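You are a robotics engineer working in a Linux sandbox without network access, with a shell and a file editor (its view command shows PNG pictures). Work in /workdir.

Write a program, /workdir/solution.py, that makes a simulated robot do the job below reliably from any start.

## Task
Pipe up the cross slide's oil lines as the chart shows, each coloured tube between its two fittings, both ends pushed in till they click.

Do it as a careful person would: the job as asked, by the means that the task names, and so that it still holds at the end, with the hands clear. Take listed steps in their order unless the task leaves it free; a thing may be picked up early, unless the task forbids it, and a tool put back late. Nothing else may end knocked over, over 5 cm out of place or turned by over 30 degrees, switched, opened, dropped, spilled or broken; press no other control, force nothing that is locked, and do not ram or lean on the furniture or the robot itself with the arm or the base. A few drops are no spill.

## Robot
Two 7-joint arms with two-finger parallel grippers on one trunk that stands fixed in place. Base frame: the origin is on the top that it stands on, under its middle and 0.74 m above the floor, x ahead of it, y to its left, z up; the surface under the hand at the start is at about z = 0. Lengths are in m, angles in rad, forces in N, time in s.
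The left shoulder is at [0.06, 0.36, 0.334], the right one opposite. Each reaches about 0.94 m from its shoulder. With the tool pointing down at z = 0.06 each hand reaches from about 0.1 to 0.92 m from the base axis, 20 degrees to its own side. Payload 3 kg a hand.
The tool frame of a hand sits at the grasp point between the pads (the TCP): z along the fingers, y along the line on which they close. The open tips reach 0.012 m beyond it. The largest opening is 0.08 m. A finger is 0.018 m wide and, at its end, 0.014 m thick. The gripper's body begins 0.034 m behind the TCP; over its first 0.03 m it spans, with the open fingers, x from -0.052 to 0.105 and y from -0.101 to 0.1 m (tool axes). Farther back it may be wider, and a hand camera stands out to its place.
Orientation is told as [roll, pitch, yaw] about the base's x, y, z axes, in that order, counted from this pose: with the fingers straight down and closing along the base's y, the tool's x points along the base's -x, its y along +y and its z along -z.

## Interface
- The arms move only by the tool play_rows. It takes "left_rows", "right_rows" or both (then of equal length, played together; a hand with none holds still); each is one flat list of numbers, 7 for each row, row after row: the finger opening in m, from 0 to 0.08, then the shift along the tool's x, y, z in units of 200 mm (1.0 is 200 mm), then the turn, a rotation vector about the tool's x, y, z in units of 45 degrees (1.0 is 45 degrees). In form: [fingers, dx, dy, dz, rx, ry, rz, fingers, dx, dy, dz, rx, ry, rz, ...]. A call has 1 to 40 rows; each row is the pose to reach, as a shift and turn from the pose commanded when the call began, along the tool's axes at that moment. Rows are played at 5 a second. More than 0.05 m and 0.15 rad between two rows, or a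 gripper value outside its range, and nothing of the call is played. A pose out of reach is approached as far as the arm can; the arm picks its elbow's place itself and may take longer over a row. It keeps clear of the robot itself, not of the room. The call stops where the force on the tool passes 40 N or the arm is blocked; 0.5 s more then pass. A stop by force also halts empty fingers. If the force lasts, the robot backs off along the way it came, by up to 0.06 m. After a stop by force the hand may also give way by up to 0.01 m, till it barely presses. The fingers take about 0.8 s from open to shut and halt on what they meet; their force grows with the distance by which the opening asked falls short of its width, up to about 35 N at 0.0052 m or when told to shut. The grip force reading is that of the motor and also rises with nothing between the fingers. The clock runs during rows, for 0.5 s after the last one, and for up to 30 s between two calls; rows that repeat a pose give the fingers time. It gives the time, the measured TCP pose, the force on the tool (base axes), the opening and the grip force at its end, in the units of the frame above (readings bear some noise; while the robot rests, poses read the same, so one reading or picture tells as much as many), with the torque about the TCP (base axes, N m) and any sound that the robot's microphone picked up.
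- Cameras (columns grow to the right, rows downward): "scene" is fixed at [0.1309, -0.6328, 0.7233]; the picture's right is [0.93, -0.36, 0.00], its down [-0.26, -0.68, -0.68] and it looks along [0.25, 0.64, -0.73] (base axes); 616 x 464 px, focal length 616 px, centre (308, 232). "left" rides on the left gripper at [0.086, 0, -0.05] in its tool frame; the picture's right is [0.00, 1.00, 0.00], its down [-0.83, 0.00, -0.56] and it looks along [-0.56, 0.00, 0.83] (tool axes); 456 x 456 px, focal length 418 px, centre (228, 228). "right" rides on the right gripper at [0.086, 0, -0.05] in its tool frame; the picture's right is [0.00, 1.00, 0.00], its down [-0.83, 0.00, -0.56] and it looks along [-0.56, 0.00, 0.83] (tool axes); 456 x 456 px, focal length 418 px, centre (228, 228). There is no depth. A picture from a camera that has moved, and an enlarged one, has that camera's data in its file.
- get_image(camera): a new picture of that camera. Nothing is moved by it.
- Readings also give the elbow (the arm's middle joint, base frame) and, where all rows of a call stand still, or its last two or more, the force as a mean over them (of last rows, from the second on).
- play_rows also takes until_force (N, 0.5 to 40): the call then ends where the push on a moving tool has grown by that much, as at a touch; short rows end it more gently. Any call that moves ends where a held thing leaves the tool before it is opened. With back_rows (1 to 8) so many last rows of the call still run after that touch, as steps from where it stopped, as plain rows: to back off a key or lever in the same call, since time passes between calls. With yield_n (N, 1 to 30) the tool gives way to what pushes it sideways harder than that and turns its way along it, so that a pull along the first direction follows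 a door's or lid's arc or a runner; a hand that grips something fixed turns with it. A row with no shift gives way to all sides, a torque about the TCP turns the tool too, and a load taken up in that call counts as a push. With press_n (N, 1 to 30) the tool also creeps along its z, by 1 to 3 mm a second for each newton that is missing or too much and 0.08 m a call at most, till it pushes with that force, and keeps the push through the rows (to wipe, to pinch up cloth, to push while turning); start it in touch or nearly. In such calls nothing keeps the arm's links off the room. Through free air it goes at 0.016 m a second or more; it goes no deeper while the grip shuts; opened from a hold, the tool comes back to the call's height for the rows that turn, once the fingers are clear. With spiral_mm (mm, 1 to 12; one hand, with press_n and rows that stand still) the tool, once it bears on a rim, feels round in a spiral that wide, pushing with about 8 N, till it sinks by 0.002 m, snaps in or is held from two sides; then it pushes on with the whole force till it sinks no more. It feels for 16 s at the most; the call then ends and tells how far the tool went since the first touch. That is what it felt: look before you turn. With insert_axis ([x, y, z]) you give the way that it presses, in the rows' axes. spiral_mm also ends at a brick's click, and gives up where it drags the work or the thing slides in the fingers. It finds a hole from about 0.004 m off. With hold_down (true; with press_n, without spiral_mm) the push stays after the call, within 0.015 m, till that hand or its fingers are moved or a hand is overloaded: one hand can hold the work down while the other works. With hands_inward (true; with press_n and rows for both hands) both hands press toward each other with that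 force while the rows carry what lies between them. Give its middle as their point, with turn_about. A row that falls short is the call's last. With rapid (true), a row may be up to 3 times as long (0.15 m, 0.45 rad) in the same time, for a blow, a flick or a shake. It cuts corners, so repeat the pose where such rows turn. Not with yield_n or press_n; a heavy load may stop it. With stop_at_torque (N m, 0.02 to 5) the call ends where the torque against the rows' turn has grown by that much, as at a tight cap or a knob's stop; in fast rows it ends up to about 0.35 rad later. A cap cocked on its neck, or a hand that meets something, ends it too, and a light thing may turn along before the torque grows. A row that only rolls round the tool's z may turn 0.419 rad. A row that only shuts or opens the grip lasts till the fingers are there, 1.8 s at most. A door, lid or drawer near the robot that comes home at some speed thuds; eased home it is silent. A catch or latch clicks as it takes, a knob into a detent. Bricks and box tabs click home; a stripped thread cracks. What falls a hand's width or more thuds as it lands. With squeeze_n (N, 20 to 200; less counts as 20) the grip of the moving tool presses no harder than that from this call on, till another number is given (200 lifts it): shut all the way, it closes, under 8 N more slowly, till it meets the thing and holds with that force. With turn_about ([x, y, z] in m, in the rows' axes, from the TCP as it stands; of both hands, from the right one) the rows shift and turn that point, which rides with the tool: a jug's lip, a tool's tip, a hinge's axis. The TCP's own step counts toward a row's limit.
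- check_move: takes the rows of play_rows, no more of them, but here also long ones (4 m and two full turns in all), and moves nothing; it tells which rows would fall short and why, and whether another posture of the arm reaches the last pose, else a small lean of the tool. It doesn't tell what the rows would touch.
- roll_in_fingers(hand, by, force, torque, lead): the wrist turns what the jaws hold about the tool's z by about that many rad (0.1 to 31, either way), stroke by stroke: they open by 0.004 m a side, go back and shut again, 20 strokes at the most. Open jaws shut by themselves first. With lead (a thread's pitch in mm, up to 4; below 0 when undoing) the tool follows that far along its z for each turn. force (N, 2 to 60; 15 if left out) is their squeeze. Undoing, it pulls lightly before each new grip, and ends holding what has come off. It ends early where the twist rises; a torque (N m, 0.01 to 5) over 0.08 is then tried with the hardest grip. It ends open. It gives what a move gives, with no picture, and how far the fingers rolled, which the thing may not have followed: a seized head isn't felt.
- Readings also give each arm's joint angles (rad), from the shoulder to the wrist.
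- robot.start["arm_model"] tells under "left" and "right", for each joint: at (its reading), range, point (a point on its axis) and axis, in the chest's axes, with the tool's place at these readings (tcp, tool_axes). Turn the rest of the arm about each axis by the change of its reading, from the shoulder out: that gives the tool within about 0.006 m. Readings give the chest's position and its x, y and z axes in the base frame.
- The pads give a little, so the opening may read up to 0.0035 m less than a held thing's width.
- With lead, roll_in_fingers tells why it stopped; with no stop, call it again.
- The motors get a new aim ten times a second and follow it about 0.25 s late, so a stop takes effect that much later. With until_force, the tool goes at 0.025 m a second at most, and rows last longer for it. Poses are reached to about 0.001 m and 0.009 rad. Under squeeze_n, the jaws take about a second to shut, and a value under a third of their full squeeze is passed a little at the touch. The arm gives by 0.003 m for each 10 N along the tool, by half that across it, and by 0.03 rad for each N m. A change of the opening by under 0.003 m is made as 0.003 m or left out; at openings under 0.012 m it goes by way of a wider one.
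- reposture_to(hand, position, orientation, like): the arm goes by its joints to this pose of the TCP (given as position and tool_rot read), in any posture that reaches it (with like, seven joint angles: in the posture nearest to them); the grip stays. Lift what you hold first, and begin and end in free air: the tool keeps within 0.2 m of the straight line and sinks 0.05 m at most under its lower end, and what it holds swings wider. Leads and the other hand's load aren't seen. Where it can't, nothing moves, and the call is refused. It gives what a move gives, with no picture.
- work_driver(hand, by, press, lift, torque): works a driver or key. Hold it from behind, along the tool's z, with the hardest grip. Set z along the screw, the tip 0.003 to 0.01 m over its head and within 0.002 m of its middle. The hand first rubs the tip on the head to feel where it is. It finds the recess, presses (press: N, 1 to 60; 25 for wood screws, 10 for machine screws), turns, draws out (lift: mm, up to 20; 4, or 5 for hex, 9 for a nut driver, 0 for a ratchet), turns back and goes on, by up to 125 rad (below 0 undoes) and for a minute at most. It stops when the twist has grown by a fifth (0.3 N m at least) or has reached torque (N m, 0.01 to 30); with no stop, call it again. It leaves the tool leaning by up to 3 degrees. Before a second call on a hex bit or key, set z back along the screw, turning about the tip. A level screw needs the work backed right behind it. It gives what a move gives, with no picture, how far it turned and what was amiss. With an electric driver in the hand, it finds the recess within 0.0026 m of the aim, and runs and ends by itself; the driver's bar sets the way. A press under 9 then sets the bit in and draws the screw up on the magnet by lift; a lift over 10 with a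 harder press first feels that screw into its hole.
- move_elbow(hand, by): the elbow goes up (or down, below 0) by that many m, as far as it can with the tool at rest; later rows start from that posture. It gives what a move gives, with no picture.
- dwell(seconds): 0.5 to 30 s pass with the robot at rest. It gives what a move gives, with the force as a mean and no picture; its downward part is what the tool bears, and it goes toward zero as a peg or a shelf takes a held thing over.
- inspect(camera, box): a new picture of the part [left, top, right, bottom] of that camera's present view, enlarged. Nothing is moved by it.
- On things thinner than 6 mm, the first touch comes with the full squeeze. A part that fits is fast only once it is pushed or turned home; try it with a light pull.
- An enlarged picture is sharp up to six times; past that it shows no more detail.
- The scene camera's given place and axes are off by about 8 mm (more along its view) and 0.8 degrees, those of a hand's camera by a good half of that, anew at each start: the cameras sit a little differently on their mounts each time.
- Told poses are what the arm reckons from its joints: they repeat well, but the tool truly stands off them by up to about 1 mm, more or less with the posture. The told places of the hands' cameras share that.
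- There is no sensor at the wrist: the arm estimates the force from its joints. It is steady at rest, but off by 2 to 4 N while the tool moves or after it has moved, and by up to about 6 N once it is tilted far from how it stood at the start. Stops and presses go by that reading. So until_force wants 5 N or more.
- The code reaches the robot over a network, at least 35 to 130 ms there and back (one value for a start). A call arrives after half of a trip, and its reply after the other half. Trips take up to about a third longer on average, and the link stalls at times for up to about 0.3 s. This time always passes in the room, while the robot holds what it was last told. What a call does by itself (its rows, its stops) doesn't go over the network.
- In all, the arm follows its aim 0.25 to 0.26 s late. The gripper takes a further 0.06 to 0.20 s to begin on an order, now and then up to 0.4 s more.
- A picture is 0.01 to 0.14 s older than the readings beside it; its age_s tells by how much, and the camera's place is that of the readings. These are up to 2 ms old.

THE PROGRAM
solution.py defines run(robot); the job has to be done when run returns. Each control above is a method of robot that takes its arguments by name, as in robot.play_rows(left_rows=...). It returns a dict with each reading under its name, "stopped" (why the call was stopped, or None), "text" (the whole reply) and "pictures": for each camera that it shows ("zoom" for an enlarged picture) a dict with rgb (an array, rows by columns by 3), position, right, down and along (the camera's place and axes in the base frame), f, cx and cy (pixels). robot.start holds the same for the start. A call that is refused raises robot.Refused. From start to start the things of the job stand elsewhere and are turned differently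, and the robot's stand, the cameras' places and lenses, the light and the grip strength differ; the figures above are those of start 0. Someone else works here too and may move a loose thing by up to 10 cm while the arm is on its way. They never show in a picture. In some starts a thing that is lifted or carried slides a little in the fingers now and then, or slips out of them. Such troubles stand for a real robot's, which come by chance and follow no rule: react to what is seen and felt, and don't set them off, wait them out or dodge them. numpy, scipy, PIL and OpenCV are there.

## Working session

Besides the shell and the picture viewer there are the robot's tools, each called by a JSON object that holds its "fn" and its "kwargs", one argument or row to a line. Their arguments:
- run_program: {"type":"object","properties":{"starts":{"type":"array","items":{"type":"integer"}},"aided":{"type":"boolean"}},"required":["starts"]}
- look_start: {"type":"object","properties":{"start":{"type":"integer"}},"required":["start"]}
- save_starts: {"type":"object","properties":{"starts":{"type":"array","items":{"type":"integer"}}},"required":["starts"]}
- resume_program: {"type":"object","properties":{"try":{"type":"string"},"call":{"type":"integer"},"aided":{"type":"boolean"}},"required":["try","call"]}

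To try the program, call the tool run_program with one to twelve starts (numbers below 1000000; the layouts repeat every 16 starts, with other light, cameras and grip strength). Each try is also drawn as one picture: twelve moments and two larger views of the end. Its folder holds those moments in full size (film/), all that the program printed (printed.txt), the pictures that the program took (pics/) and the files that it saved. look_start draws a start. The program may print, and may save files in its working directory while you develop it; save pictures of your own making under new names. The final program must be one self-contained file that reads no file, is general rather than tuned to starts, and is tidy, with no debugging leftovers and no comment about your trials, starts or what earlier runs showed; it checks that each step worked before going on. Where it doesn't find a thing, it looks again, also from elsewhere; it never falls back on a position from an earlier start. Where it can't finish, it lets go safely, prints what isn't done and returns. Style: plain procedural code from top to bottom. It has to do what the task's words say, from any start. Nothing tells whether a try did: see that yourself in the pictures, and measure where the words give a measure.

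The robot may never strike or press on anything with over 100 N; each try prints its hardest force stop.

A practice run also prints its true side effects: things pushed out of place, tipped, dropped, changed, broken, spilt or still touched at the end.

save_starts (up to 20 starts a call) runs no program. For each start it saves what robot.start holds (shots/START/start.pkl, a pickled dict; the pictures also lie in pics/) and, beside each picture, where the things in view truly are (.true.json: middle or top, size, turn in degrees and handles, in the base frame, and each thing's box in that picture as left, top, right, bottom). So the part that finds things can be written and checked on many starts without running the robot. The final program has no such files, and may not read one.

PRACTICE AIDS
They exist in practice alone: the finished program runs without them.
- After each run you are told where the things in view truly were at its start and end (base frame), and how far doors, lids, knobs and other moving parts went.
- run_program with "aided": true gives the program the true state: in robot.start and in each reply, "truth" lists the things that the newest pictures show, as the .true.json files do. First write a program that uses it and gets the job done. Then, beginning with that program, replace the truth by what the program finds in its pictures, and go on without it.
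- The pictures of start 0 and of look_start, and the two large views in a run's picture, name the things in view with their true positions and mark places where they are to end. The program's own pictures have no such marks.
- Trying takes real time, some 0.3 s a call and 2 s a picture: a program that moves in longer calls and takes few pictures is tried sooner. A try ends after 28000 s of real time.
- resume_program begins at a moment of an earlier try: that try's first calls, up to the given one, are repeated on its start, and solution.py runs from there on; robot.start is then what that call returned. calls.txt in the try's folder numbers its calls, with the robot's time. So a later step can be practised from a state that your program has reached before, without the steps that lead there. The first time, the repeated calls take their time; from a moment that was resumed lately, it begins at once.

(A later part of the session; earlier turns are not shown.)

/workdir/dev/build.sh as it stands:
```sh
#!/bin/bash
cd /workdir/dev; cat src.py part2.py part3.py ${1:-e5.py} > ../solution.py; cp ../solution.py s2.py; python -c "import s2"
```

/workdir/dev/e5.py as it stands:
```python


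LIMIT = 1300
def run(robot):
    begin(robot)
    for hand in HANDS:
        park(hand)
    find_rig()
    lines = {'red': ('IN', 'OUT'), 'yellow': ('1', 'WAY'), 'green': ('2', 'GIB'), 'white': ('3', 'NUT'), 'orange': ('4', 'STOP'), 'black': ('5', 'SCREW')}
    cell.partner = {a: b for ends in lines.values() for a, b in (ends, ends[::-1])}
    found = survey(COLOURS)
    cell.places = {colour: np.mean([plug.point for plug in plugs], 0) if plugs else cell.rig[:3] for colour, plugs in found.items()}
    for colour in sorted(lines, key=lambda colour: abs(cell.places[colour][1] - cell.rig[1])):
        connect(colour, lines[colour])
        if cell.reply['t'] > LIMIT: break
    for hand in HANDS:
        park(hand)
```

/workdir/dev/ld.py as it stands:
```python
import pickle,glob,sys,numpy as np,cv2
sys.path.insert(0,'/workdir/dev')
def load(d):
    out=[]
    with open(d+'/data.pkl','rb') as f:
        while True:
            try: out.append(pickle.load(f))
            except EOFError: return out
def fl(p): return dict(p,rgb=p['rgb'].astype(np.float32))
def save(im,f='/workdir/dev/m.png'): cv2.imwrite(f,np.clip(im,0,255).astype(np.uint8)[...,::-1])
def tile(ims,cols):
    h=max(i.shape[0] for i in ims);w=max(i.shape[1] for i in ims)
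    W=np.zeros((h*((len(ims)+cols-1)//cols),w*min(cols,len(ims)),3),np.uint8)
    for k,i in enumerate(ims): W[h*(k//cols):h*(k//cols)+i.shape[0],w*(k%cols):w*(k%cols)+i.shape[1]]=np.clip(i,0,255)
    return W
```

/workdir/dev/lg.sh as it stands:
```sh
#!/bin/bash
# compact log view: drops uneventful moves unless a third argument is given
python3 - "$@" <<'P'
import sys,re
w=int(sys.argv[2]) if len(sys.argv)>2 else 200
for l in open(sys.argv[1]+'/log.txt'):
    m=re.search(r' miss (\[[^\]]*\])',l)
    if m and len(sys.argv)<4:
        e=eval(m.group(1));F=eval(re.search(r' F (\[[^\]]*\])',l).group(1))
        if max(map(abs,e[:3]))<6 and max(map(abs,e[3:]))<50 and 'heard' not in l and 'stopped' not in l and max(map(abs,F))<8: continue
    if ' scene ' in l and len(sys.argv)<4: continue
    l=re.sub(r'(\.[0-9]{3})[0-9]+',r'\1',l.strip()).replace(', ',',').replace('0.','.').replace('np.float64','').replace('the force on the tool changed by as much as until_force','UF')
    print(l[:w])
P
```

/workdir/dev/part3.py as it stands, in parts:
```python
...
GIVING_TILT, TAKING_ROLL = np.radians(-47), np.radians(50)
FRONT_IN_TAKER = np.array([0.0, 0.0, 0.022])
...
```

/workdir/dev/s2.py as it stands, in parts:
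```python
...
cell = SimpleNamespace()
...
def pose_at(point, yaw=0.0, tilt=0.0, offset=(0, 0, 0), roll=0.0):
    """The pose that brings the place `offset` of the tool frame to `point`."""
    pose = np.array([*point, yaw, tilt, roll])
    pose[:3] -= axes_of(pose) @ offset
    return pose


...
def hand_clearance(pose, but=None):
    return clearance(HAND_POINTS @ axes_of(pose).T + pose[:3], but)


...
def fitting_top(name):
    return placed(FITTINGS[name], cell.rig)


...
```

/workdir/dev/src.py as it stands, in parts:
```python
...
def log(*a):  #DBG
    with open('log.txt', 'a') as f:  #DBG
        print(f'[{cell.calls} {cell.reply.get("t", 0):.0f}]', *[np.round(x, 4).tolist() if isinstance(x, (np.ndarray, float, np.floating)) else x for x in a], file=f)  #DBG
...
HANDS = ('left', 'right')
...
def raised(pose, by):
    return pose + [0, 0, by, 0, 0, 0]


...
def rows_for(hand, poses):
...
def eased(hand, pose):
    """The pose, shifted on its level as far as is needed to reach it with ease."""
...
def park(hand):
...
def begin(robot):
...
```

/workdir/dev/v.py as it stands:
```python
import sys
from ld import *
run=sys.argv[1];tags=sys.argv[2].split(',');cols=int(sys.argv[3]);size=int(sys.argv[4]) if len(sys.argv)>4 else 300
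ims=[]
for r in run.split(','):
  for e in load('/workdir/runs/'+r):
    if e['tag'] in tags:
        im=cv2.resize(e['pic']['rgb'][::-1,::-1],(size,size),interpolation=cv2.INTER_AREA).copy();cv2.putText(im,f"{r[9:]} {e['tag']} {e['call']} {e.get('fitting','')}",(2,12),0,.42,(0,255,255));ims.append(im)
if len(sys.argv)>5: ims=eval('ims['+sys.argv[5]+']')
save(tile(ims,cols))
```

```bash
cd /workdir/runs; ../dev/lg.sh 019_start4 250 | grep -v "fingers .026\|repostured" | awk '/===== red IN/{p=1} p' | cut -c1-250 | head -110
```

```text
[152 357] ===== red IN
[154 360] look [('red',[.226,-.339],24,.68,.09),('red',[.205,-.294],24,.67,.13)]
[154 360] grasp left (-.003,.5,False,1.5) [.229,-.337,.016,.418,.5] room .023 reach .011
[157 370] study [('red',[.226,-.337],26,.8,.06)] [([.204,-.293,.006],28.0),([.226,-.338,.006],27.0)]
[160 376] left fingers .0 .012 39.2 [.0,.7,1.4]
[161 378] spot [.158,-.129] -38 [.024,.053,.03,.22,.6]
[166 388] ===== red IN
[168 391] look [('red',[.163,-.14],-36,.64,.09),('red',[.193,-.282],60,.63,.37)]
[168 391] grasp left (.012,.0,False,.0) [.153,-.132,.013,-.628,.0] room .023 reach -.004
[170 394] study [('red',[.163,-.139],-34,.79,.09)] [([.193,-.281,.006],58.0),([.162,-.139,.006],-34.0)]
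[173 401] left fingers .0 .012 38.8 [-.5,-.2,.3]
[174 403] spot [.159,-.090] 60 [.032,.059,.03,.22,.0]
[179 417] right fingers .0 .011 39.3 [3.7,.5,-4.2]
[191 442] PRESS IN -2.3 ['the right : [.000,.000,-.007]','heard: snap'] [-.6,.8,-.8] .011
[194 445] ===== red OUT
[196 449] look [('red',[.212,-.085],72,.65,.24)]
[196 449] ===== red OUT
[198 451] look [('red',[.212,-.085],72,.65,.26)]
[198 451] ===== red OUT
[200 453] look [('red',[.212,-.085],72,.63,.25)]
[200 453] ===== red OUT
[202 455] look [('red',[.211,-.086],72,.64,.26)]
[202 455] ===== red OUT
[204 457] look [('red',[.211,-.085],72,.65,.25)]
[204 457] ===== red OUT
[206 459] look [('red',[.211,-.085],72,.65,.26)]
[206 459] ===== orange 4
[209 466] look [('orange',[.178,.351],12,.6,.56),('orange',[.188,.301],12,.59,.27)]
[209 466] grasp left (-.003,.7,False,1.8) [.190,.301,.016,.209,.7] room .021 reach .015
[211 469] study [('orange',[.187,.301],12,.8,.09)] [([.176,.35,.006],12.0),([.187,.302,.006],12.0)]
[212 473] left to [.190,.302,.034,.209,.7] miss [1,0,15,-7,-4,-2] q [-1.65,-.2,1.99,3.01,.68,.84,-.18] F [-.4,1.7,.5] w .025  ["left hand out of reach,approached as far as the arm can: row 11 (row 11: the arm would meet the robot's body; short by .00
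[214 476] ===== orange 4
[216 478] look [('orange',[.177,.35],12,.64,.6),('orange',[.187,.302],12,.64,.34)]
[216 478] grasp right (-.036,.5,False,2.1) [.222,.309,.014,.209,.5] room .029 reach .012
[220 492] study [('orange',[.187,.301],12,.8,.1)] [([.176,.35,.006],12.0),([.187,.302,.006],12.0)]
[223 498] right fingers .0 .002 39.4 [.5,-1.6,1.9]
[224 500] spot [.333,.407] -110 [.04,.05,.03,.18,.6]
[229 514] ===== orange 4
[233 529] look [('orange',[.181,.318],-24,.56,.32),('orange',[.33,.401],-108,.49,.29)]
[233 529] grasp left (.012,.0,False,.0) [.333,.413,.013,-1.885,.0] room .085 reach .015
[235 532] study [('orange',[.330,.402],-102,.74,.1)] [([.181,.318,.007],16.0),([.33,.403,.007],249.0)]
[236 537] left to [.332,.415,.031,-1.780,.0] miss [10,2,42,0,0,5] q [1.0,-.06,-1.35,3.04,-.48,.13,-1.66] F [.0,-.6,-.2] w .025  ['left hand out of reach,approached as far as the arm can: row 19 (row 19: joint 4 at its end (1 is at the shoulder); shor
[238 540] ===== orange 4
[240 545] look [('orange',[.18,.318],-24,.54,.32),('orange',[.33,.402],-96,.5,.28)]
[240 545] grasp left (.012,.0,False,.0) [.331,.414,.013,-1.675,.0] room .095 reach .013
[242 548] study [('orange',[.33,.402],-102,.74,.1)] [([.181,.318,.007],16.0),([.33,.403,.007],249.0)]
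[243 553] left to [.332,.414,.031,-1.780,.0] miss [10,2,42,0,0,1] q [1.0,-.07,-1.35,3.03,-.48,.14,-1.66] F [.3,.5,.2] w .025  ['left hand out of reach,approached as far as the arm can: row 19 (row 19: joint 4 at its end (1 is at the shoulder); short 
[245 556] ===== orange 4
[247 560] look [('orange',[.181,.318],-24,.57,.32),('orange',[.33,.401],-108,.49,.29)]
[247 560] grasp right (.010,.25,False,.5) [.333,.411,.015,4.398,.25] room .079 reach .005
[250 569] study [('orange',[.331,.404],-102,.67,.08)] [([.181,.318,.007],16.0),([.33,.403,.007],249.0)]
[251 571] right to [.333,.414,.033,4.502,.25] miss [-4,-112,120,-4079,307,-4] q [.98,1.31,.42,.44,-.04,1.84,.75] F [.6,-2.8,-.3] w .025  ['right hand out of reach,approached as far as the arm can: row 5 (row 5: the arm is stretched; short by .003 m a
[253 574] ===== orange 4
[256 581] look [('orange',[.181,.317],-24,.56,.32),('orange',[.33,.402],-108,.5,.29)]
[256 581] grasp left (.012,.0,False,.0) [.334,.414,.013,-1.885,.0] room .085 reach .015
[258 584] study [('orange',[.330,.402],-102,.74,.1)] [([.181,.318,.007],16.0),([.33,.403,.007],249.0)]
[259 589] left to [.332,.414,.031,-1.780,.0] miss [11,2,43,1,0,7] q [.96,-.07,-1.31,3.04,-.5,.14,-1.64] F [-.6,.3,.5] w .025  ["left hand out of reach,approached as far as the arm can: row 19 (row 19: the arm would meet the robot's body; short by .01
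[261 592] ===== orange 4
[263 596] look [('orange',[.181,.317],-24,.57,.33),('orange',[.33,.401],-108,.47,.29)]
[263 596] grasp right (-.036,.5,False,2.1) [.213,.302,.014,-.418,.5] room .017 reach .010
[266 605] study [('orange',[.181,.317],-20,.84,.16)] [([.181,.318,.007],16.0),([.33,.403,.007],249.0)]
[267 608] right to [.215,.305,.032,-.349,.5] miss [1,0,9,-2,3,4] q [.88,.9,.43,1.63,.26,.7,1.31] F [1.1,-1.9,-1.0] w .026  ["right hand out of reach,approached as far as the arm can: row 12 (row 12: the arm would meet the robot's body; short by .009 
[268 610] right to [.215,.305,.014,-.349,.5] miss [1,0,27,-2,3,4] q [.88,.9,.43,1.63,.26,.7,1.31] F [1.2,-1.9,-1.1] w .026  ["right hand out of reach,approached as far as the arm can: row 2 (row 2: the arm would meet the robot's body; short by .005 m
[270 613] ===== orange 4
[273 621] look [('orange',[.183,.317],-24,.58,.39),('orange',[.331,.402],-108,.47,.36)]
[273 621] grasp right (.010,.25,False,.5) [.334,.412,.015,4.398,.25] room .079 reach .004
[276 630] study [('orange',[.330,.403],-102,.68,.08)] [([.181,.318,.007],16.0),([.33,.403,.007],249.0)]
[277 632] right to [.332,.414,.033,4.502,.25] miss [-4,-109,123,-4107,314,0] q [.98,1.26,.31,.52,.08,1.81,.76] F [.4,-2.5,-.2] w .026  ['right hand out of reach,approached as far as the arm can: row 5 (row 5: the arm is stretched; short by .004 m and
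[279 635] ===== white 3
[282 642] look [('white',[.375,.365],12,.62,.24),('white',[.38,.315],12,.61,.13)]
[282 642] grasp left (.012,.0,False,.0) [.367,.312,.013,.209,.0] room .040 reach .044
[284 645] study [('white',[.379,.316],6,.67,.07)] [([.374,.366,.006],6.0),([.378,.316,.006],6.0)]
[287 652] left fingers .0 .012 39.2 [-.1,-.1,.6]
[288 654] spot [.355,-.286] 108 [.04,.004,.03,.28,.0]
[293 669] right fingers .0 .011 38.6 [3.2,.6,-1.6]
[304 691] right to [.269,-.019,.062,1.0,.0] miss [0,1,3,-1,0,-4] q [.49,.23,.44,2.7,-.41,.26,.32] F [-3.0,.3,-.6] w .011 stopped in row 7 (right hand): the force on the tool changed by as much as was asked; the
[305 695] PRESS 3 -.7 ['the right : [-.000,-.000,-.007]','heard: snap'] [-1.0,.0,.5] .011
[308 698] ===== white NUT
[310 702] look [('white',[.37,-.229],144,.68,.23)]
[310 702] grasp left (.012,.0,False,.0) [.379,-.236,.013,-3.769,.0] room .007 reach .074
[313 710] study [('white',[.370,-.229],148,.78,.18)] [([.371,-.229,.007],149.0),([.269,-.02,.044],-34.0)]
[316 722] left fingers .0 .011 39.3 [.4,.6,.5]
[322 738] right fingers .0 .012 38.9 [3.6,.2,-1.4]
[330 756] PRESS NUT -2.9 ['the right : [.000,.000,-.006]','heard: snap'] [1.4,1.1,-1.2] .012
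[333 760] ===== green 2
[335 763] look [('green',[.314,-.476],48,.71,.19),('green',[.282,-.436],48,.71,.2)]
[335 763] grasp right (.012,.0,False,.0) [.305,-.485,.013,.837,.0] room .094 reach .012
[337 766] study [('green',[.313,-.475],52,.82,.06)] [([.282,-.436,.006],53.0),([.312,-.476,.006],52.0)]
[338 770] right to [.305,-.485,.031,.907,.0] miss [11,-5,41,-4,2,0] q [.82,-.07,-1.46,3.03,-.56,.14,-1.0] F [1.1,-1.0,-.7] w .025  ["right hand out of reach,approached as far as the arm can: row 13 (row 13: the arm would meet the robot's body; short 
[340 774] ===== green 2
[342 777] look [('green',[.313,-.476],48,.75,.16),('green',[.282,-.436],48,.71,.18)]
[342 777] grasp right (.012,.0,False,.0) [.304,-.485,.013,.837,.0] room .093 reach .012
[344 780] study [('green',[.313,-.475],52,.81,.06)] [([.282,-.436,.006],53.0),([.312,-.476,.006],52.0)]
[345 783] right to [.306,-.485,.031,.907,.0] miss [10,-6,42,-2,-2,0] q [.76,-.07,-1.4,3.03,-.52,.14,-1.03] F [1.4,-.1,.5] w .026  ["right hand out of reach,approached as far as the arm can: row 13 (row 13: the arm would meet the robot's body; short b
[347 787] ===== green 2
[349 790] look [('green',[.313,-.476],48,.74,.16),('green',[.283,-.435],48,.71,.18)]
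[349 790] grasp right (.010,.25,False,.5) [.275,-.442,.015,.837,.25] room .057 reach -.008
[351 792] study [('green',[.282,-.435],54,.81,.08)] [([.282,-.436,.006],53.0),([.312,-.476,.006],52.0)]
[354 803] right fingers .0 .012 39.6 [.8,-1.5,.0]
[355 805] spot [.355,.286] -108 [.04,.01,.03,.28,.0]
[360 822] left fingers .0 .012 39.0 [.3,-.9,7.7]
[371 845] left to [.269,.020,.062,-1.0,.0] miss [0,0,4,4,0,0] q [-.86,-.51,2.08,2.62,1.08,.5,-.73] F [-.4,.7,.4] w .011 stopped in row 6 (left hand): the force on the tool changed by as much as was asked; the c
[372 850] PRESS 2 .2 ['the left : [-.002,.003,-.009]','heard: snap'] [-1.8,2.8,-.1] .011
[375 854] ===== green GIB
[377 857] look [('green',[.375,.242],-144,.67,.13)]
[377 857] grasp left (-.055,.5,False,2.3) [.330,.209,.014,-2.513,.5] room .004 reach .031
[379 860] study [('green',[.375,.242],-144,.73,.12)] [([.269,.02,.044],32.0),([.376,.243,.006],216.0)]
[381 869] left to [.331,.210,.014,-2.513,.5] miss [0,0,2,2,-1,-2] q [-1.26,-.74,2.09,2.93,-.57,-.23,-.99] F [-.6,-.8,3.5] w .025 stopped in row 6 (left hand): the force on the tool changed by as much as was asked; the c
[382 870] left fingers .0 .001 39.6 [-.8,1.9,5.0]
[385 876] ===== green GIB
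```

```bash
cd /workdir/runs; for s in 1 7 8; do echo "--- $s"; ../dev/lg.sh 019_start$s 250 | grep -v "fingers .026\|repostured" | awk '/===== red OUT/{p=1} /===== [a-z]* [1-5]/{p=0} p' | cut -c1-220; done; ../dev/lg.sh 019_start7 250 | grep -A6 "===== yellow" | head -8
```

```text
--- 1
[183 416] ===== red OUT
[185 419] look [('red',[.239,-.018],24,.53,.06)]
[185 419] grasp left (.012,.0,False,.0) [.228,-.023,.013,.418,.0] room .023 reach .028
[188 428] study [('red',[.238,-.019],18,.69,.1)] [([.319,.15,.044],-31.0),([.238,-.019,.009],17.0)]
[191 435] left fingers .0 .012 27.7 [.4,-.6,1.0]
[197 451] right fingers .0 .011 27.9 [.3,-2.7,2.6]
[205 470] PRESS OUT -2.2 ['the right : [-.000,-.000,-.007]','heard: snap'] [.1,-.1,.0] .011
--- 7
[198 437] ===== red OUT
[201 444] look [('red',[.304,.316],-132,.59,.04)]
[201 444] grasp right (.012,.0,False,.0) [.312,.325,.013,3.979,.0] room .017 reach .005
[204 452] study [('red',[.306,.317],-134,.71,.1)] [([.319,.2,.044],214.0),([.305,.318,.006],225.0)]
[205 454] right to [.315,.326,.031,3.944,.0] miss [20,-34,136,-3295,497,-6] q [.98,1.24,.43,.52,-.16,1.86,.56] F [.7,1.7,-.7] w .025  ['right hand out of reach,approached as far as the arm can: row 7 (row 7: the arm is s
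[207 458] ===== red OUT
[210 465] look [('red',[.306,.317],-132,.51,.08)]
[210 465] grasp right (.012,.0,False,.0) [.314,.326,.013,3.979,.0] room .017 reach .006
[213 474] study [('red',[.306,.317],-136,.72,.09)] [([.319,.2,.044],214.0),([.305,.318,.006],225.0)]
[214 476] right to [.315,.326,.031,3.909,.0] miss [21,-31,140,-3280,492,2] q [1.02,1.3,.36,.38,-.09,1.91,.55] F [3.7,2.4,-1.1] w .025  ['right hand out of reach,approached as far as the arm can: row 7 (row 7: the arm is 
[216 480] ===== red OUT
[219 487] look [('red',[.305,.316],-132,.54,.08)]
[219 487] grasp right (.012,.0,False,.0) [.313,.325,.013,3.979,.0] room .017 reach .006
[222 495] study [('red',[.306,.317],-134,.73,.09)] [([.319,.2,.044],214.0),([.305,.318,.006],225.0)]
[223 498] right to [.314,.326,.031,3.944,.0] miss [19,-33,135,-3254,496,-2] q [1.04,1.25,.27,.47,-.04,1.88,.49] F [2.2,3.4,.6] w .026  ['right hand out of reach,approached as far as the arm can: row 7 (row 7: the arm is 
[225 501] ===== red OUT
[228 508] look [('red',[.305,.317],-132,.53,.08)]
[228 508] grasp left (.010,.25,False,.5) [.312,.324,.015,-2.303,.25] room .019 reach -.017
[230 511] study [('red',[.305,.317],-134,.65,.06)] [([.319,.2,.044],214.0),([.305,.318,.006],225.0)]
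[233 521] left fingers .0 .012 26.4 [-1.1,-1.1,1.8]
[239 536] right fingers .0 .013 27.6 [-.8,-1.5,3.3]
[246 553] right to [.420,.234,.066,.0,-.384] miss [0,1,2,1,0,3] q [1.82,1.02,-.83,1.72,.6,.56,.83] F [-1.0,1.3,2.9] w .012 stopped in row 7 (right hand): the force on the tool changed by as much as was asked; the
[247 556] PRESS OUT -2.0 ['the right : [.000,-.000,-.007]','heard: snap'] [-.1,.8,.3] .012
--- 8
[173 391] ===== red OUT
[175 394] look [('red',[.23,-.046],24,.56,.12)]
[175 394] grasp left (.012,.0,False,.0) [.218,-.050,.013,.418,.0] room .035 reach .024
[179 405] study [('red',[.228,-.045],24,.63,.13)] [([.319,.15,.044],-33.0),([.228,-.046,.009],25.0)]
[182 412] left fingers .0 .012 32.9 [.3,-1.1,1.5]
[188 433] right fingers .0 .017 33.2 [.4,4.2,4.6]
[189 435] right fingers .04 .040 .1 [.3,2.5,.0]
[191 442] spot [.375,.321] -108 [.04,.02,.03,.18,.0]
[196 451] ===== red OUT
[198 456] look [('red',[.362,.274],-132,.53,.18)]
[198 456] grasp left (.012,.0,False,.0) [.370,.282,.013,-2.303,.0] room .009 reach .051
[200 459] study [('red',[.362,.274],-130,.58,.14)] [([.319,.15,.044],-33.0),([.362,.274,.011],-47.0)]
[203 468] left fingers .0 .011 32.9 [1.9,-.6,3.7]
[209 482] right fingers .0 .012 33.0 [4.6,2.0,6.3]
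[217 504] PRESS OUT -2.4 ['the right : [.000,.000,-.008]','heard: snap'] [.7,.5,-1.7] .012
[219 507] right to [.420,.184,.198,-.001,-.402] miss [-1,0,0,0,0,0] q [2.05,.77,-1.1,1.96,.52,.65,.77] F [1.0,-.6,.5] w .025  ['heard: pop']
[153 354] ===== yellow 1
[156 361] look [('yellow',[.43,.341],12,.55,.14),('yellow',[.445,.293],12,.53,.82)]
[156 361] ===== yellow 1
[158 363] look [('yellow',[.431,.342],12,.56,.13),('yellow',[.443,.293],12,.53,.84)]
[158 363] ===== yellow 1
[160 365] look [('yellow',[.431,.342],12,.57,.14),('yellow',[.443,.293],12,.52,.85)]
[160 365] ===== yellow 1
[162 367] look [('yellow',[.429,.341],12,.55,.15),('yellow',[.444,.293],12,.52,.85)]
```

```bash
cd /workdir/dev; cat > v2.py <<'E'
import sys
from ld import *
ims=[]
for r in sys.argv[1].split(','):
  L=load('/workdir/runs/'+r)
  for i,e in enumerate(L):
    if e['tag'] in ('hover','failed') and e.get('fitting')==sys.argv[2]:
        im=cv2.resize(e['pic']['rgb'][::-1,::-1],(260,260),interpolation=cv2.INTER_AREA).copy();cv2.putText(im,f"{r[9:]} {e['tag']} {e['call']}",(2,12),0,.42,(0,255,255));ims.append(im)
save(tile(ims,6))
E
python v2.py 019_start1,019_start7,019_start8,019_start2 OUT
```

```text
(no output)
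```

View /workdir/dev/m.png

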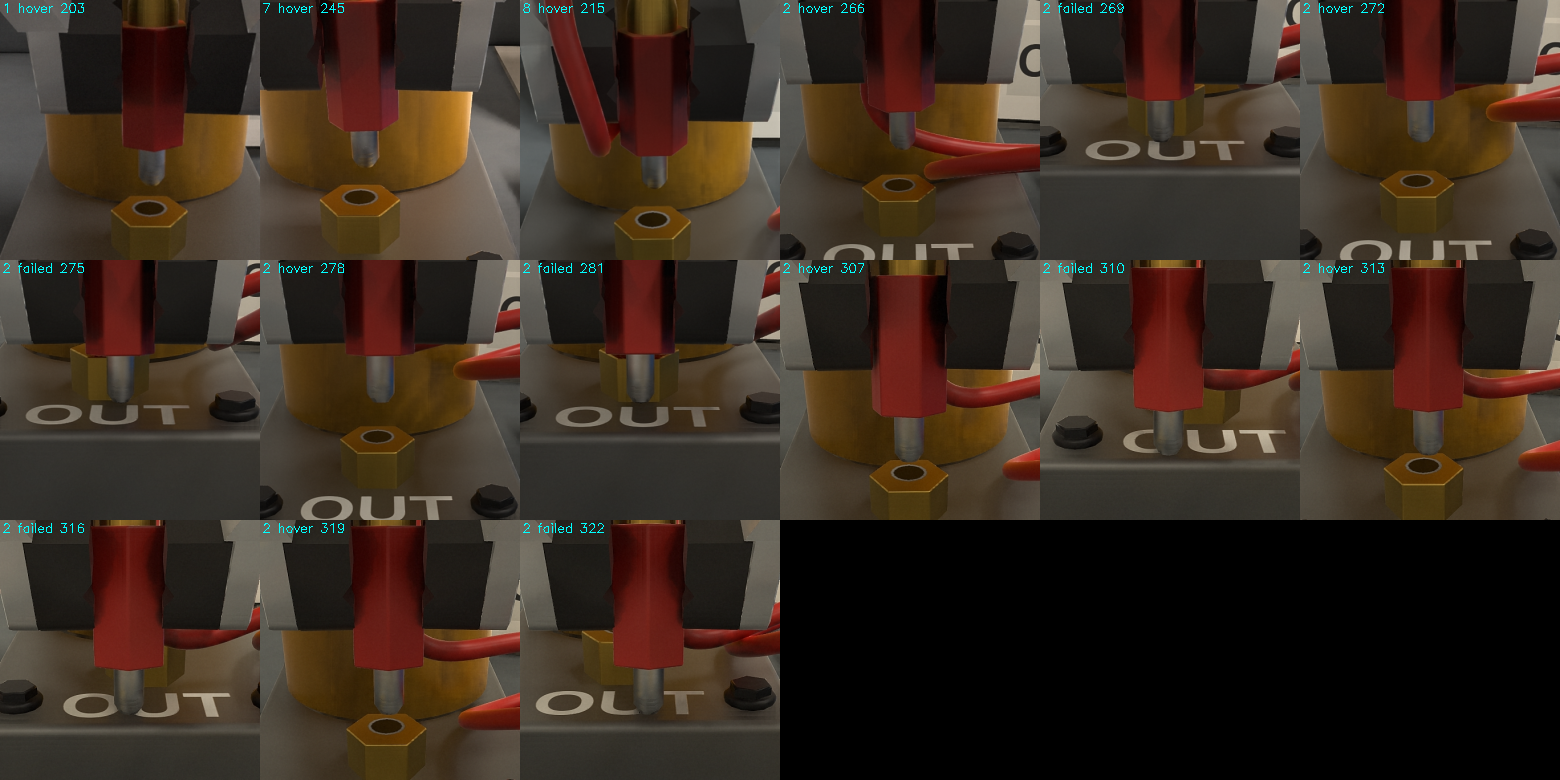

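```bash
cd /workdir/dev; cat > v3.py <<'E'
import sys
from ld import *
ims=[]
for spec in sys.argv[3:]:
  r,calls=spec.split(':');lo,hi=map(int,calls.split('-'))
  for e in load('/workdir/runs/'+r):
    if 'pic' in e and lo<=e['call']<=hi and e['tag']!='look':
        s=int(sys.argv[2]);im=cv2.resize(e['pic']['rgb'][::-1,::-1],(s,s),interpolation=cv2.INTER_AREA).copy();cv2.putText(im,f"{r[9:]} {e['tag']} {e['call']}",(2,12),0,.42,(0,255,255));ims.append(im)
save(tile(ims,int(sys.argv[1])))
E
python v3.py 6 260 019_start2:249-266 019_start2:291-307 019_start8:177-215 019_start1:186-203; ls /workdir/runs/019_start8/pics | sed -n '1,200p' | tr '\n' ' ' | cut -c1-1500; ls /workdir/runs/019_start8/film; grep -n "" /workdir/runs/019_start8/calls.txt | sed -n '205,222p' | cut -c1-200
```

```text
000_left.json 000_left.png 000_right.json 000_right.png 000_scene.json 000_scene.png 005_left.json 005_left.png 007_left.json 007_left.png 010_left.json 010_left.png 012_left.json 012_left.png 015_left.json 015_left.png 019_right.json 019_right.png 021_right.json 021_right.png 024_right.json 024_right.png 026_right.json 026_right.png 029_right.json 029_right.png 032_right.json 032_right.png 035_right.json 035_right.png 039_left.json 039_left.png 042_left.json 042_left.png 046_zoom.json 046_zoom.png 058_zoom.json 058_zoom.png 065_scene.json 065_scene.png 067_scene.json 067_scene.png 070_zoom.json 070_zoom.png 076_scene.json 076_scene.png 080_right.json 080_right.png 084_zoom.json 084_zoom.png 094_zoom.json 094_zoom.png 104_zoom.json 104_zoom.png 108_zoom.json 108_zoom.png 111_zoom.json 111_zoom.png 117_scene.json 117_scene.png 119_right.json 119_right.png 121_zoom.json 121_zoom.png 131_zoom.json 131_zoom.png 138_scene.json 138_scene.png 140_scene.json 140_scene.png 143_zoom.json 143_zoom.png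 148_scene.json 148_scene.png 150_left.json 150_left.png 153_zoom.json 153_zoom.png 162_zoom.json 162_zoom.png 170_zoom.json 170_zoom.png 176_scene.json 176_scene.png 178_left.json 178_left.png 180_zoom.json 180_zoom.png 189_zoom.json 189_zoom.png 196_scene.json 196_scene.png 198_scene.json 198_scene.png 201_zoom.json 201_zoom.png 206_scene.json 206_scene.png 208_right.json 208_right.png 212_zoom.json 212_zoom.png 221_zoom.json 221_zoom.png 231_scene.json 231_scene.png 233_left.json 233_lef
00_0s.png
01_53s.png
02_120s.png
03_190s.png
04_264s.png
05_374s.png
06_507s.png
07_626s.png
08_695s.png
09_773s.png
10_905s.png
11_975s.png
205:205 473.8 s play_rows
206:206 478.0 s play_rows
207:207 480.6 s play_rows
208:208 480.6 s inspect
209:209 482.1 s play_rows
210:210 484.8 s play_rows
211:211 486.5 s play_rows
212:212 491.2 s play_rows
213:213 496.3 s play_rows
214:214 498.5 s play_rows
215:215 498.5 s inspect
216:216 500.5 s play_rows
217:217 504.0 s play_rows
218:218 505.4 s play_rows
219:219 507.3 s play_rows
220:220 507.4 s get_image
221:221 512.5 s play_rows
222:222 516.8 s reposture_to
```

View /workdir/dev/m.png

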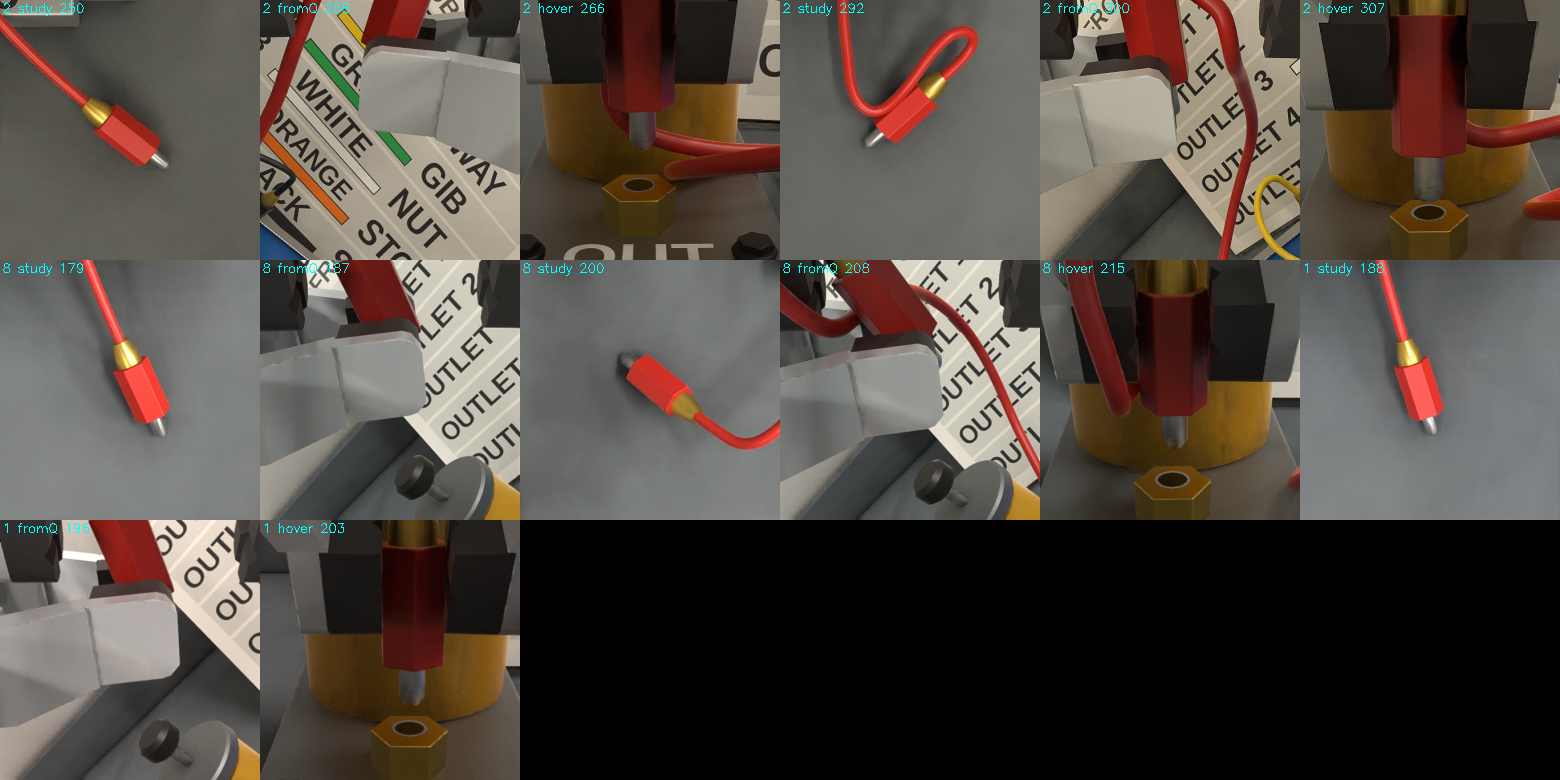

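```bash
cd /workdir/runs/019_start8; ls pics | grep png | awk -F_ '$1>=205 && $1<=260' | tr '\n' ' '; python - <<'E'
from PIL import Image
import glob
fs=['film/06_507s.png']+[f for f in sorted(glob.glob('pics/*scene.png')) if 225<=int(f[5:8])<=275]
print(fs)
ims=[Image.open(f).convert('RGB') for f in fs]
print([i.size for i in ims])
W=Image.new('RGB',(700*len(ims[:2]),700))
for k,i in enumerate([ims[0],ims[-1]]):
    s=i.size[0]/616
    W.paste(i.crop((int(170*s),int(40*s),int(400*s),int(270*s))).resize((700,700),Image.LANCZOS),(700*k,0))
W.save('/workdir/dev/m.png')
E
cd ..; for s in 0 1 2 4 7 8; do grep -h "scene hang\|scene laid\|spot" 019_start$s/log.txt | grep -B1 -A1 "scene hang" | grep -v '^--' | cut -c1-170 | head -6; done
```

```text
206_scene.png 208_right.png 212_zoom.png 221_zoom.png 231_scene.png 233_left.png 235_zoom.png 244_zoom.png 251_zoom.png 257_scene.png ['film/06_507s.png', 'pics/231_scene.png', 'pics/257_scene.png']
[(640, 400), (616, 464), (616, 464)]
[73 182] spot [0.3563, 0.4274] -108 [0.04, 0.023, 0.03, 0.28, 0.0]
[83 212] scene hang [[0.35, 0.353, 0.344], [0.297, 0.367, 0.067]] [0.3495, 0.3527, 0.3544, -0.993]
[85 217] scene laid [[0.27, 0.161, 0.15], [0.29, 0.338, 0.006]] [0.2706, 0.1607, 0.1603, -1.002]
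[128 313] spot [0.3468, -0.2367] 108 [0.04, 0.004, 0.03, 0.25, 0.0]
[138 341] scene hang [] [0.3871, -0.273, 0.3349, 1.003]
[140 345] scene laid [[0.386, -0.253, 0.009], [0.271, 0.002, 0.185]] [0.27, 0.0017, 0.201, 0.995]
[38 86] spot [0.3865, -0.2592] 108 [0.04, 0.05, 0.03, 0.22, 0.0]
[49 116] scene hang [[0.427, -0.297, 0.326]] [0.4273, -0.2963, 0.3364, 1.002]
[51 120] scene laid [[0.319, -0.051, 0.221]] [0.3192, -0.0504, 0.2308, 1.002]
[92 202] spot [0.2088, -0.0805] 60 [0.04, 0.094, 0.03, 0.22, 0.0]
[102 229] scene hang [[0.222, -0.163, 0.033], [0.193, -0.111, 0.325]] [0.1927, -0.1122, 0.3356, 0.998]
[104 233] scene laid [[0.262, -0.086, 0.01], [0.318, 0.111, 0.221]] [0.3179, 0.1098, 0.2321, 1.006]
[53 129] spot [0.2311, -0.0575] 72 [0.04, 0.054, 0.03, 0.28, 0.0]
[63 156] scene hang [[0.23, -0.093, 0.323], [0.256, -0.129, 0.033]] [0.2287, -0.0953, 0.3362, 1.002]
[65 161] scene laid [[0.318, 0.211, 0.147], [0.288, -0.047, 0.007]] [0.3159, 0.2092, 0.1601, 1.002]
[106 245] spot [0.3954, -0.189] 108 [0.04, 0.008, 0.03, 0.25, 0.0]
[116 271] scene hang [] [0.4355, -0.2261, 0.3359, 1.0]
[118 276] scene laid [] [0.3178, 0.0488, 0.2, 1.0]
[46 101] spot [0.3368, -0.3092] 108 [0.04, 0.05, 0.03, 0.22, 0.0]
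[56 128] scene hang [] [0.3765, -0.3471, 0.3364, 0.996]
[58 132] scene laid [] [0.2681, -0.0994, 0.2319, 1.002]
[107 253] spot [0.3372, 0.2693] -108 [0.04, 0.015, 0.03, 0.22, 0.0]
[117 280] scene hang [[0.41, 0.388, 0.033], [0.377, 0.308, 0.323]] [0.3772, 0.3079, 0.3361, -0.995]
[119 284] scene laid [[0.315, 0.263, 0.011], [0.269, 0.061, 0.219]] [0.2692, 0.0601, 0.2324, -1.0]
[38 86] spot [0.3493, -0.2784] 96 [0.04, 0.019, 0.03, 0.28, 0.0]
[48 111] scene hang [] [0.3746, -0.3191, 0.3363, 0.993]
[50 116] scene laid [[0.383, -0.24, 0.006]] [0.3188, -0.0002, 0.1591, 1.002]
[108 244] spot [0.3974, -0.1977] 108 [0.04, 0.04, 0.03, 0.25, 0.0]
[118 270] scene hang [[0.396, -0.231, 0.034], [0.437, -0.235, 0.322]] [0.4377, -0.2347, 0.336, 0.997]
[120 274] scene laid [[0.349, -0.133, 0.011], [0.319, 0.04, 0.188]] [0.3201, 0.0403, 0.202, 0.997]
[39 90] spot [0.3417, -0.2688] 96 [0.04, 0.026, 0.03, 0.22, 0.0]
[49 116] scene hang [[0.366, -0.31, 0.324]] [0.3668, -0.3092, 0.3362, 0.997]
[51 120] scene laid [] [0.3187, -0.0495, 0.2322, 0.998]
[100 234] spot [0.2095, -0.0805] 60 [0.04, 0.059, 0.03, 0.22, 0.0]
[110 260] scene hang [[0.144, -0.13, 0.033], [0.194, -0.11, 0.324]] [0.194, -0.1108, 0.3354, 1.002]
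[112 264] scene laid [[0.218, -0.013, 0.013], [0.32, 0.11, 0.22]] [0.3205, 0.1094, 0.2319, 0.993]
```

View /workdir/dev/m.png

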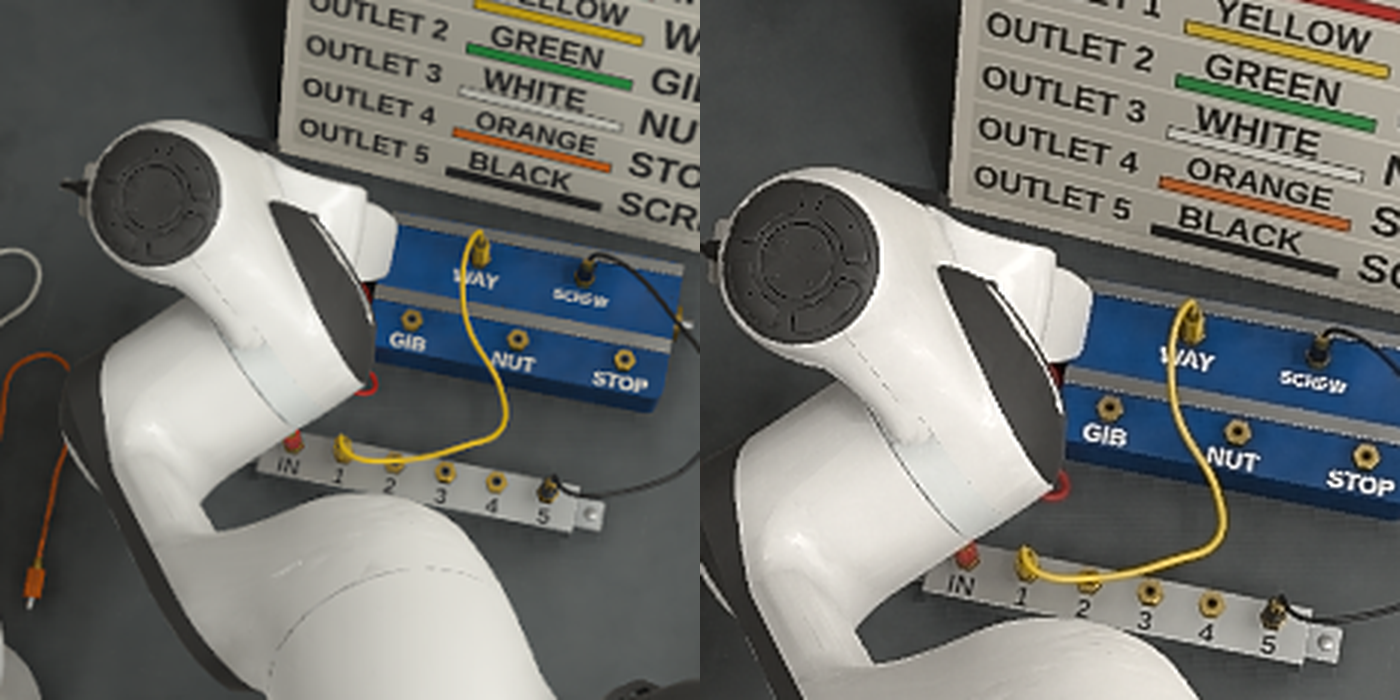

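```bash
cd /workdir/dev; cat > t11.py <<'E'
from s2 import *
cell.rig=np.array([0.32,0.1,0,0]);cell.seated={}
for front in (0.022,0.026):
  print('front',front, 'lean', list(range(-24,17,4)))
  for yaw in (0,15,30,45,60,90,120,135,150,180):
    print(yaw,[int(1000*hand_clearance(pose_at(fitting_top('OUT'),np.radians(-yaw),np.radians(l),(0,0,front)),'OUT')) for l in range(-24,17,4)])
E
python t11.py; grep -rn "check_move" *.py old/*.py | head -5; cat kin.py | head -50; cat ld.py
```

```text
front 0.022 lean [-24, -20, -16, -12, -8, -4, 0, 4, 8, 12, 16]
0 [14, 10, 4, 0, -5, -8, -7, -8, -8, -8, -8]
15 [13, 8, 2, -2, -6, -9, -10, -10, -11, -10, -12]
30 [8, 4, -1, -3, -6, -8, -8, -8, -8, -8, -12]
45 [1, 0, 0, -1, -2, -3, -5, -8, -11, -13, -15]
60 [-4, -5, -6, -8, -10, -13, -15, -17, -18, -19, -21]
90 [-16, -17, -17, -17, -17, -17, -17, -17, -17, -17, -17]
120 [-24, -22, -21, -19, -18, -17, -15, -13, -10, -8, -6]
135 [-19, -17, -15, -13, -11, -8, -5, -3, -2, -1, 0]
150 [-15, -12, -12, -8, -4, -1, 1, 3, 4, 5, 6]
180 [-11, -8, -5, -4, -1, 1, 4, 5, 3, 3, 7]
front 0.026 lean [-24, -20, -16, -12, -8, -4, 0, 4, 8, 12, 16]
0 [16, 11, 5, 0, -2, -5, -7, -8, -8, -8, -8]
15 [14, 9, 3, 0, -2, -5, -8, -10, -12, -9, -11]
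30 [9, 5, 2, 0, -3, -6, -8, -8, -7, -8, -11]
45 [2, 1, 0, 0, -1, -3, -5, -8, -11, -14, -16]
60 [-3, -4, -5, -7, -10, -12, -12, -13, -14, -15, -17]
90 [-14, -14, -13, -14, -13, -13, -12, -13, -13, -14, -13]
120 [-20, -18, -17, -15, -14, -13, -12, -12, -10, -7, -5]
135 [-20, -18, -16, -14, -11, -8, -5, -3, -1, 0, 0]
150 [-14, -12, -11, -8, -4, -1, 1, 3, 5, 6, 7]
180 [-10, -8, -5, -2, 0, 4, 8, 8, 3, 7, 11]
e1.py:18:        r=robot.check_move(**rows_for('left',[raised(g,0.2),raised(g,0.08),g]));log({k:v for k,v in r.items()})
e1.py:20:    r=robot.check_move(**rows_for('left',[raised(g,0.2),raised(g,0.08),g]));log({k:v for k,v in r.items()})
e2.py:14:                r=robot.check_move(**rows_for('left',[pose_at((0.35,y,0.2),g[3]/2,t),raised(g,0.08),g]))
old/part2.py:58:    return 'fall short' not in cell.robot.check_move(**rows_for(hand, path))['text']
import numpy as np,pickle
from scipy.spatial.transform import Rotation as Rot
st=pickle.load(open('/workdir/shots/5/start.pkl','rb'))
AM=st['arm_model'];CH=np.array(st['chest position'])
Z=np.array([0,0,1.])
def rod(a,t):
    K=np.array([[0,-a[2],a[1]],[a[2],0,-a[0]],[-a[1],a[0],0]]);return np.eye(3)+np.sin(t)*K+(1-np.cos(t))*K@K
def fk(h,q):
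    m=AM[h];R=np.eye(3);t=np.zeros(3);P=[];A=[]
    for i in range(7):
        a=np.array(m['axis'][i]);a=a/np.linalg.norm(a);p=np.array(m['point'][i])
        P.append(R@p+t+CH);A.append(R@a)
        Ri=rod(a,q[i]-m['at'][i]);t=R@(p-Ri@p)+t;R=R@Ri
    return R@m['tcp']+t+CH,R@np.array(m['tool_axes']).T,np.array(P),np.array(A)
LO,HI=np.array(AM['left']['range']).T
def ik(h,p,R,q0,ref=None,it=60):
    q=np.array(q0,float);ref=np.array([0,0,0,2.2,0,1,0]) if ref is None else ref
    for _ in range(it):
        pp,RR,P,A=fk(h,q)
        e=np.r_[p-pp,0.3*Rot.from_matrix(R@RR.T).as_rotvec()]
        J=np.r_[np.cross(A,pp-P).T,0.3*A.T]
        Ji=J.T@np.linalg.inv(J@J.T+1e-5*np.eye(6))
        g=(ref-q)*np.array([1,.3,1,.1,.5,.1,.05])*0.2+0.02*(1/(q-LO+.05)**2-1/(HI-q+.05)**2).clip(-10,10)
        dq=Ji@e+(np.eye(7)-Ji@J)@g
        q=np.clip(q+dq*min(1,0.3/np.abs(dq).max()),LO,HI)
    return q,np.linalg.norm(e)
def tilt_R(a,t):
    a=np.array([np.cos(a),np.sin(a),0]);z=-np.cos(t)*Z+np.sin(t)*a;x=np.cos(t)*a+np.sin(t)*Z
    return np.c_[x,np.cross(z,x),z]
if __name__=='__main__':
    q=[0.33,0.31,0.24,2.72,0.26,0.92,0.13];print(fk('right',q)[:2])
    q0=np.array([.2,0,.2,2.3,0,1,0])
    for pos in ([0.30,0.04,0.2],[0.36,0.04,0.22]):
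      for az in (90,110,130,150):
        for al in (15,30,45,60):
            a=np.radians(az)
            qp,ep=ik('left',np.array(pos),tilt_R(a,-np.radians(al)),q0)
            qq,eq=ik('right',np.array(pos),tilt_R(a,np.radians(90-al)),q0)
            mg=lambda q:np.minimum(q-LO,HI-q).min()
            print(pos,az,al,'P',np.round(qp,2),round(ep,3),round(mg(qp),2),'Q',np.round(qq,2),round(eq,3),round(mg(qq),2))
import pickle,glob,sys,numpy as np,cv2
sys.path.insert(0,'/workdir/dev')
def load(d):
    out=[]
    with open(d+'/data.pkl','rb') as f:
        while True:
            try: out.append(pickle.load(f))
            except EOFError: return out
def fl(p): return dict(p,rgb=p['rgb'].astype(np.float32))
def save(im,f='/workdir/dev/m.png'): cv2.imwrite(f,np.clip(im,0,255).astype(np.uint8)[...,::-1])
def tile(ims,cols):
    h=max(i.shape[0] for i in ims);w=max(i.shape[1] for i in ims)
    W=np.zeros((h*((len(ims)+cols-1)//cols),w*min(cols,len(ims)),3),np.uint8)
    for k,i in enumerate(ims): W[h*(k//cols):h*(k//cols)+i.shape[0],w*(k%cols):w*(k%cols)+i.shape[1]]=np.clip(i,0,255)
    return W
```

```bash
cd /workdir/runs; ls | tr '\n' ' '; grep -h "fall short\|would" 00*/log.txt 2>/dev/null | grep -v " to \[" | cut -c1-500 | sort -u | head -8; sed -n 50,60p ../dev/old/part2.py; cd ../dev; python v.py 019_start0,019_start7 look 6 260 "0:4+0" ; python - <<'E'
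import pickle
st=pickle.load(open('/workdir/shots/5/start.pkl','rb'));print(st['arm_model']['left']['range'])
E
```

```text
002_start5 003_start5 004_start5 005_start5 006_start5 007_start5 008_start5 009_start5 010_start5 011_start5 012_start0 012_start1 012_start2 012_start3 012_start4 012_start5 012_start6 012_start7 013_start10 013_start11 013_start12 013_start13 013_start14 013_start15 013_start8 013_start9 014_start16 014_start24 015_start8 016_start1 017_start1 018_start1 018_start2 018_start4 018_start8 019_start0 019_start1 019_start2 019_start4 019_start7 019_start8 def hand_clearance(pose, but=None):
    return clearance(HAND_POINTS @ axes_of(pose).T + pose[:3], but)


def reachable(hand, *poses):
    path = path_through([cell.pose[hand], *poses], 1.0)
    path = path[::len(path) // 20 + 1] + [poses[-1]]
    cell.calls += 1  #DBG
    return 'fall short' not in cell.robot.check_move(**rows_for(hand, path))['text']


[[-2.86234, 2.86234], [-1.72788, 1.72788], [-2.86234, 2.86234], [0.10472, 3.03687], [-2.86234, 2.86234], [-0.57596, 3.12414], [-3.64774, 2.07694]]
```

```bash
cd /workdir/dev; mkdir -p old/v19; cp src.py part2.py part3.py e5.py old/v19/; cat > e6.py <<'E'


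def check(hand, *poses):
    chain = [cell.pose[hand], *poses]
    way = [a + s * (b - a) for a, b in zip(chain, chain[1:]) for s in (0.25, 0.5, 0.75, 1.0)]
    return cell.robot.check_move(**rows_for(hand, way))

def run(robot):
    begin(robot)
    for hand in HANDS:
        park(hand)
    t0 = time.time()
    print(check('left', pose_at((0.4, 0.2, 0.2))))
    print(check('left', pose_at((0.4, 0.2, 0.2)), pose_at((0.2, 0.36, 0.1)))['text'])
    print(time.time() - t0)
    for z in (0.21, 0.26):
      for x in (0.37, 0.43, 0.49):
        for role in ('give', 'take', 'lean'):
            line = ''
            for y in np.arange(-0.25, 0.31, 0.05):
                place = np.array([x, y, z])
                if role == 'give':
                    g = pose_at(place, -np.pi / 2, GIVING_TILT, (0, 0, 0.007))
                    r = check('left', pose_at((0.35, y, 0.2), -0.5), pose_at((x, y, z + 0.03), g[3]), g, pose_at(place, -np.pi / 2, GIVING_TILT, (-0.03, 0, 0.087)))
                else:
                    tk = lambda a=0, b=0: pose_at(place, 0.0, -0.35 * (role == 'lean'), FRONT_IN_TAKER + (a, 0, b), -TAKING_ROLL)
                    r = check('left', eased('left', raised(tk(0.05, 0.16), 0.05)), tk(0.05, 0.06), tk(0.05), tk())
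                line += '. ' if 'fall short' not in r['text'] else 'X '
                if 'fall short' in r['text']: log(z, x, role, round(y, 2), r['text'][:300])
            print(z, x, role, line)
E
./build.sh e6.py
```

```text
(no output)
```

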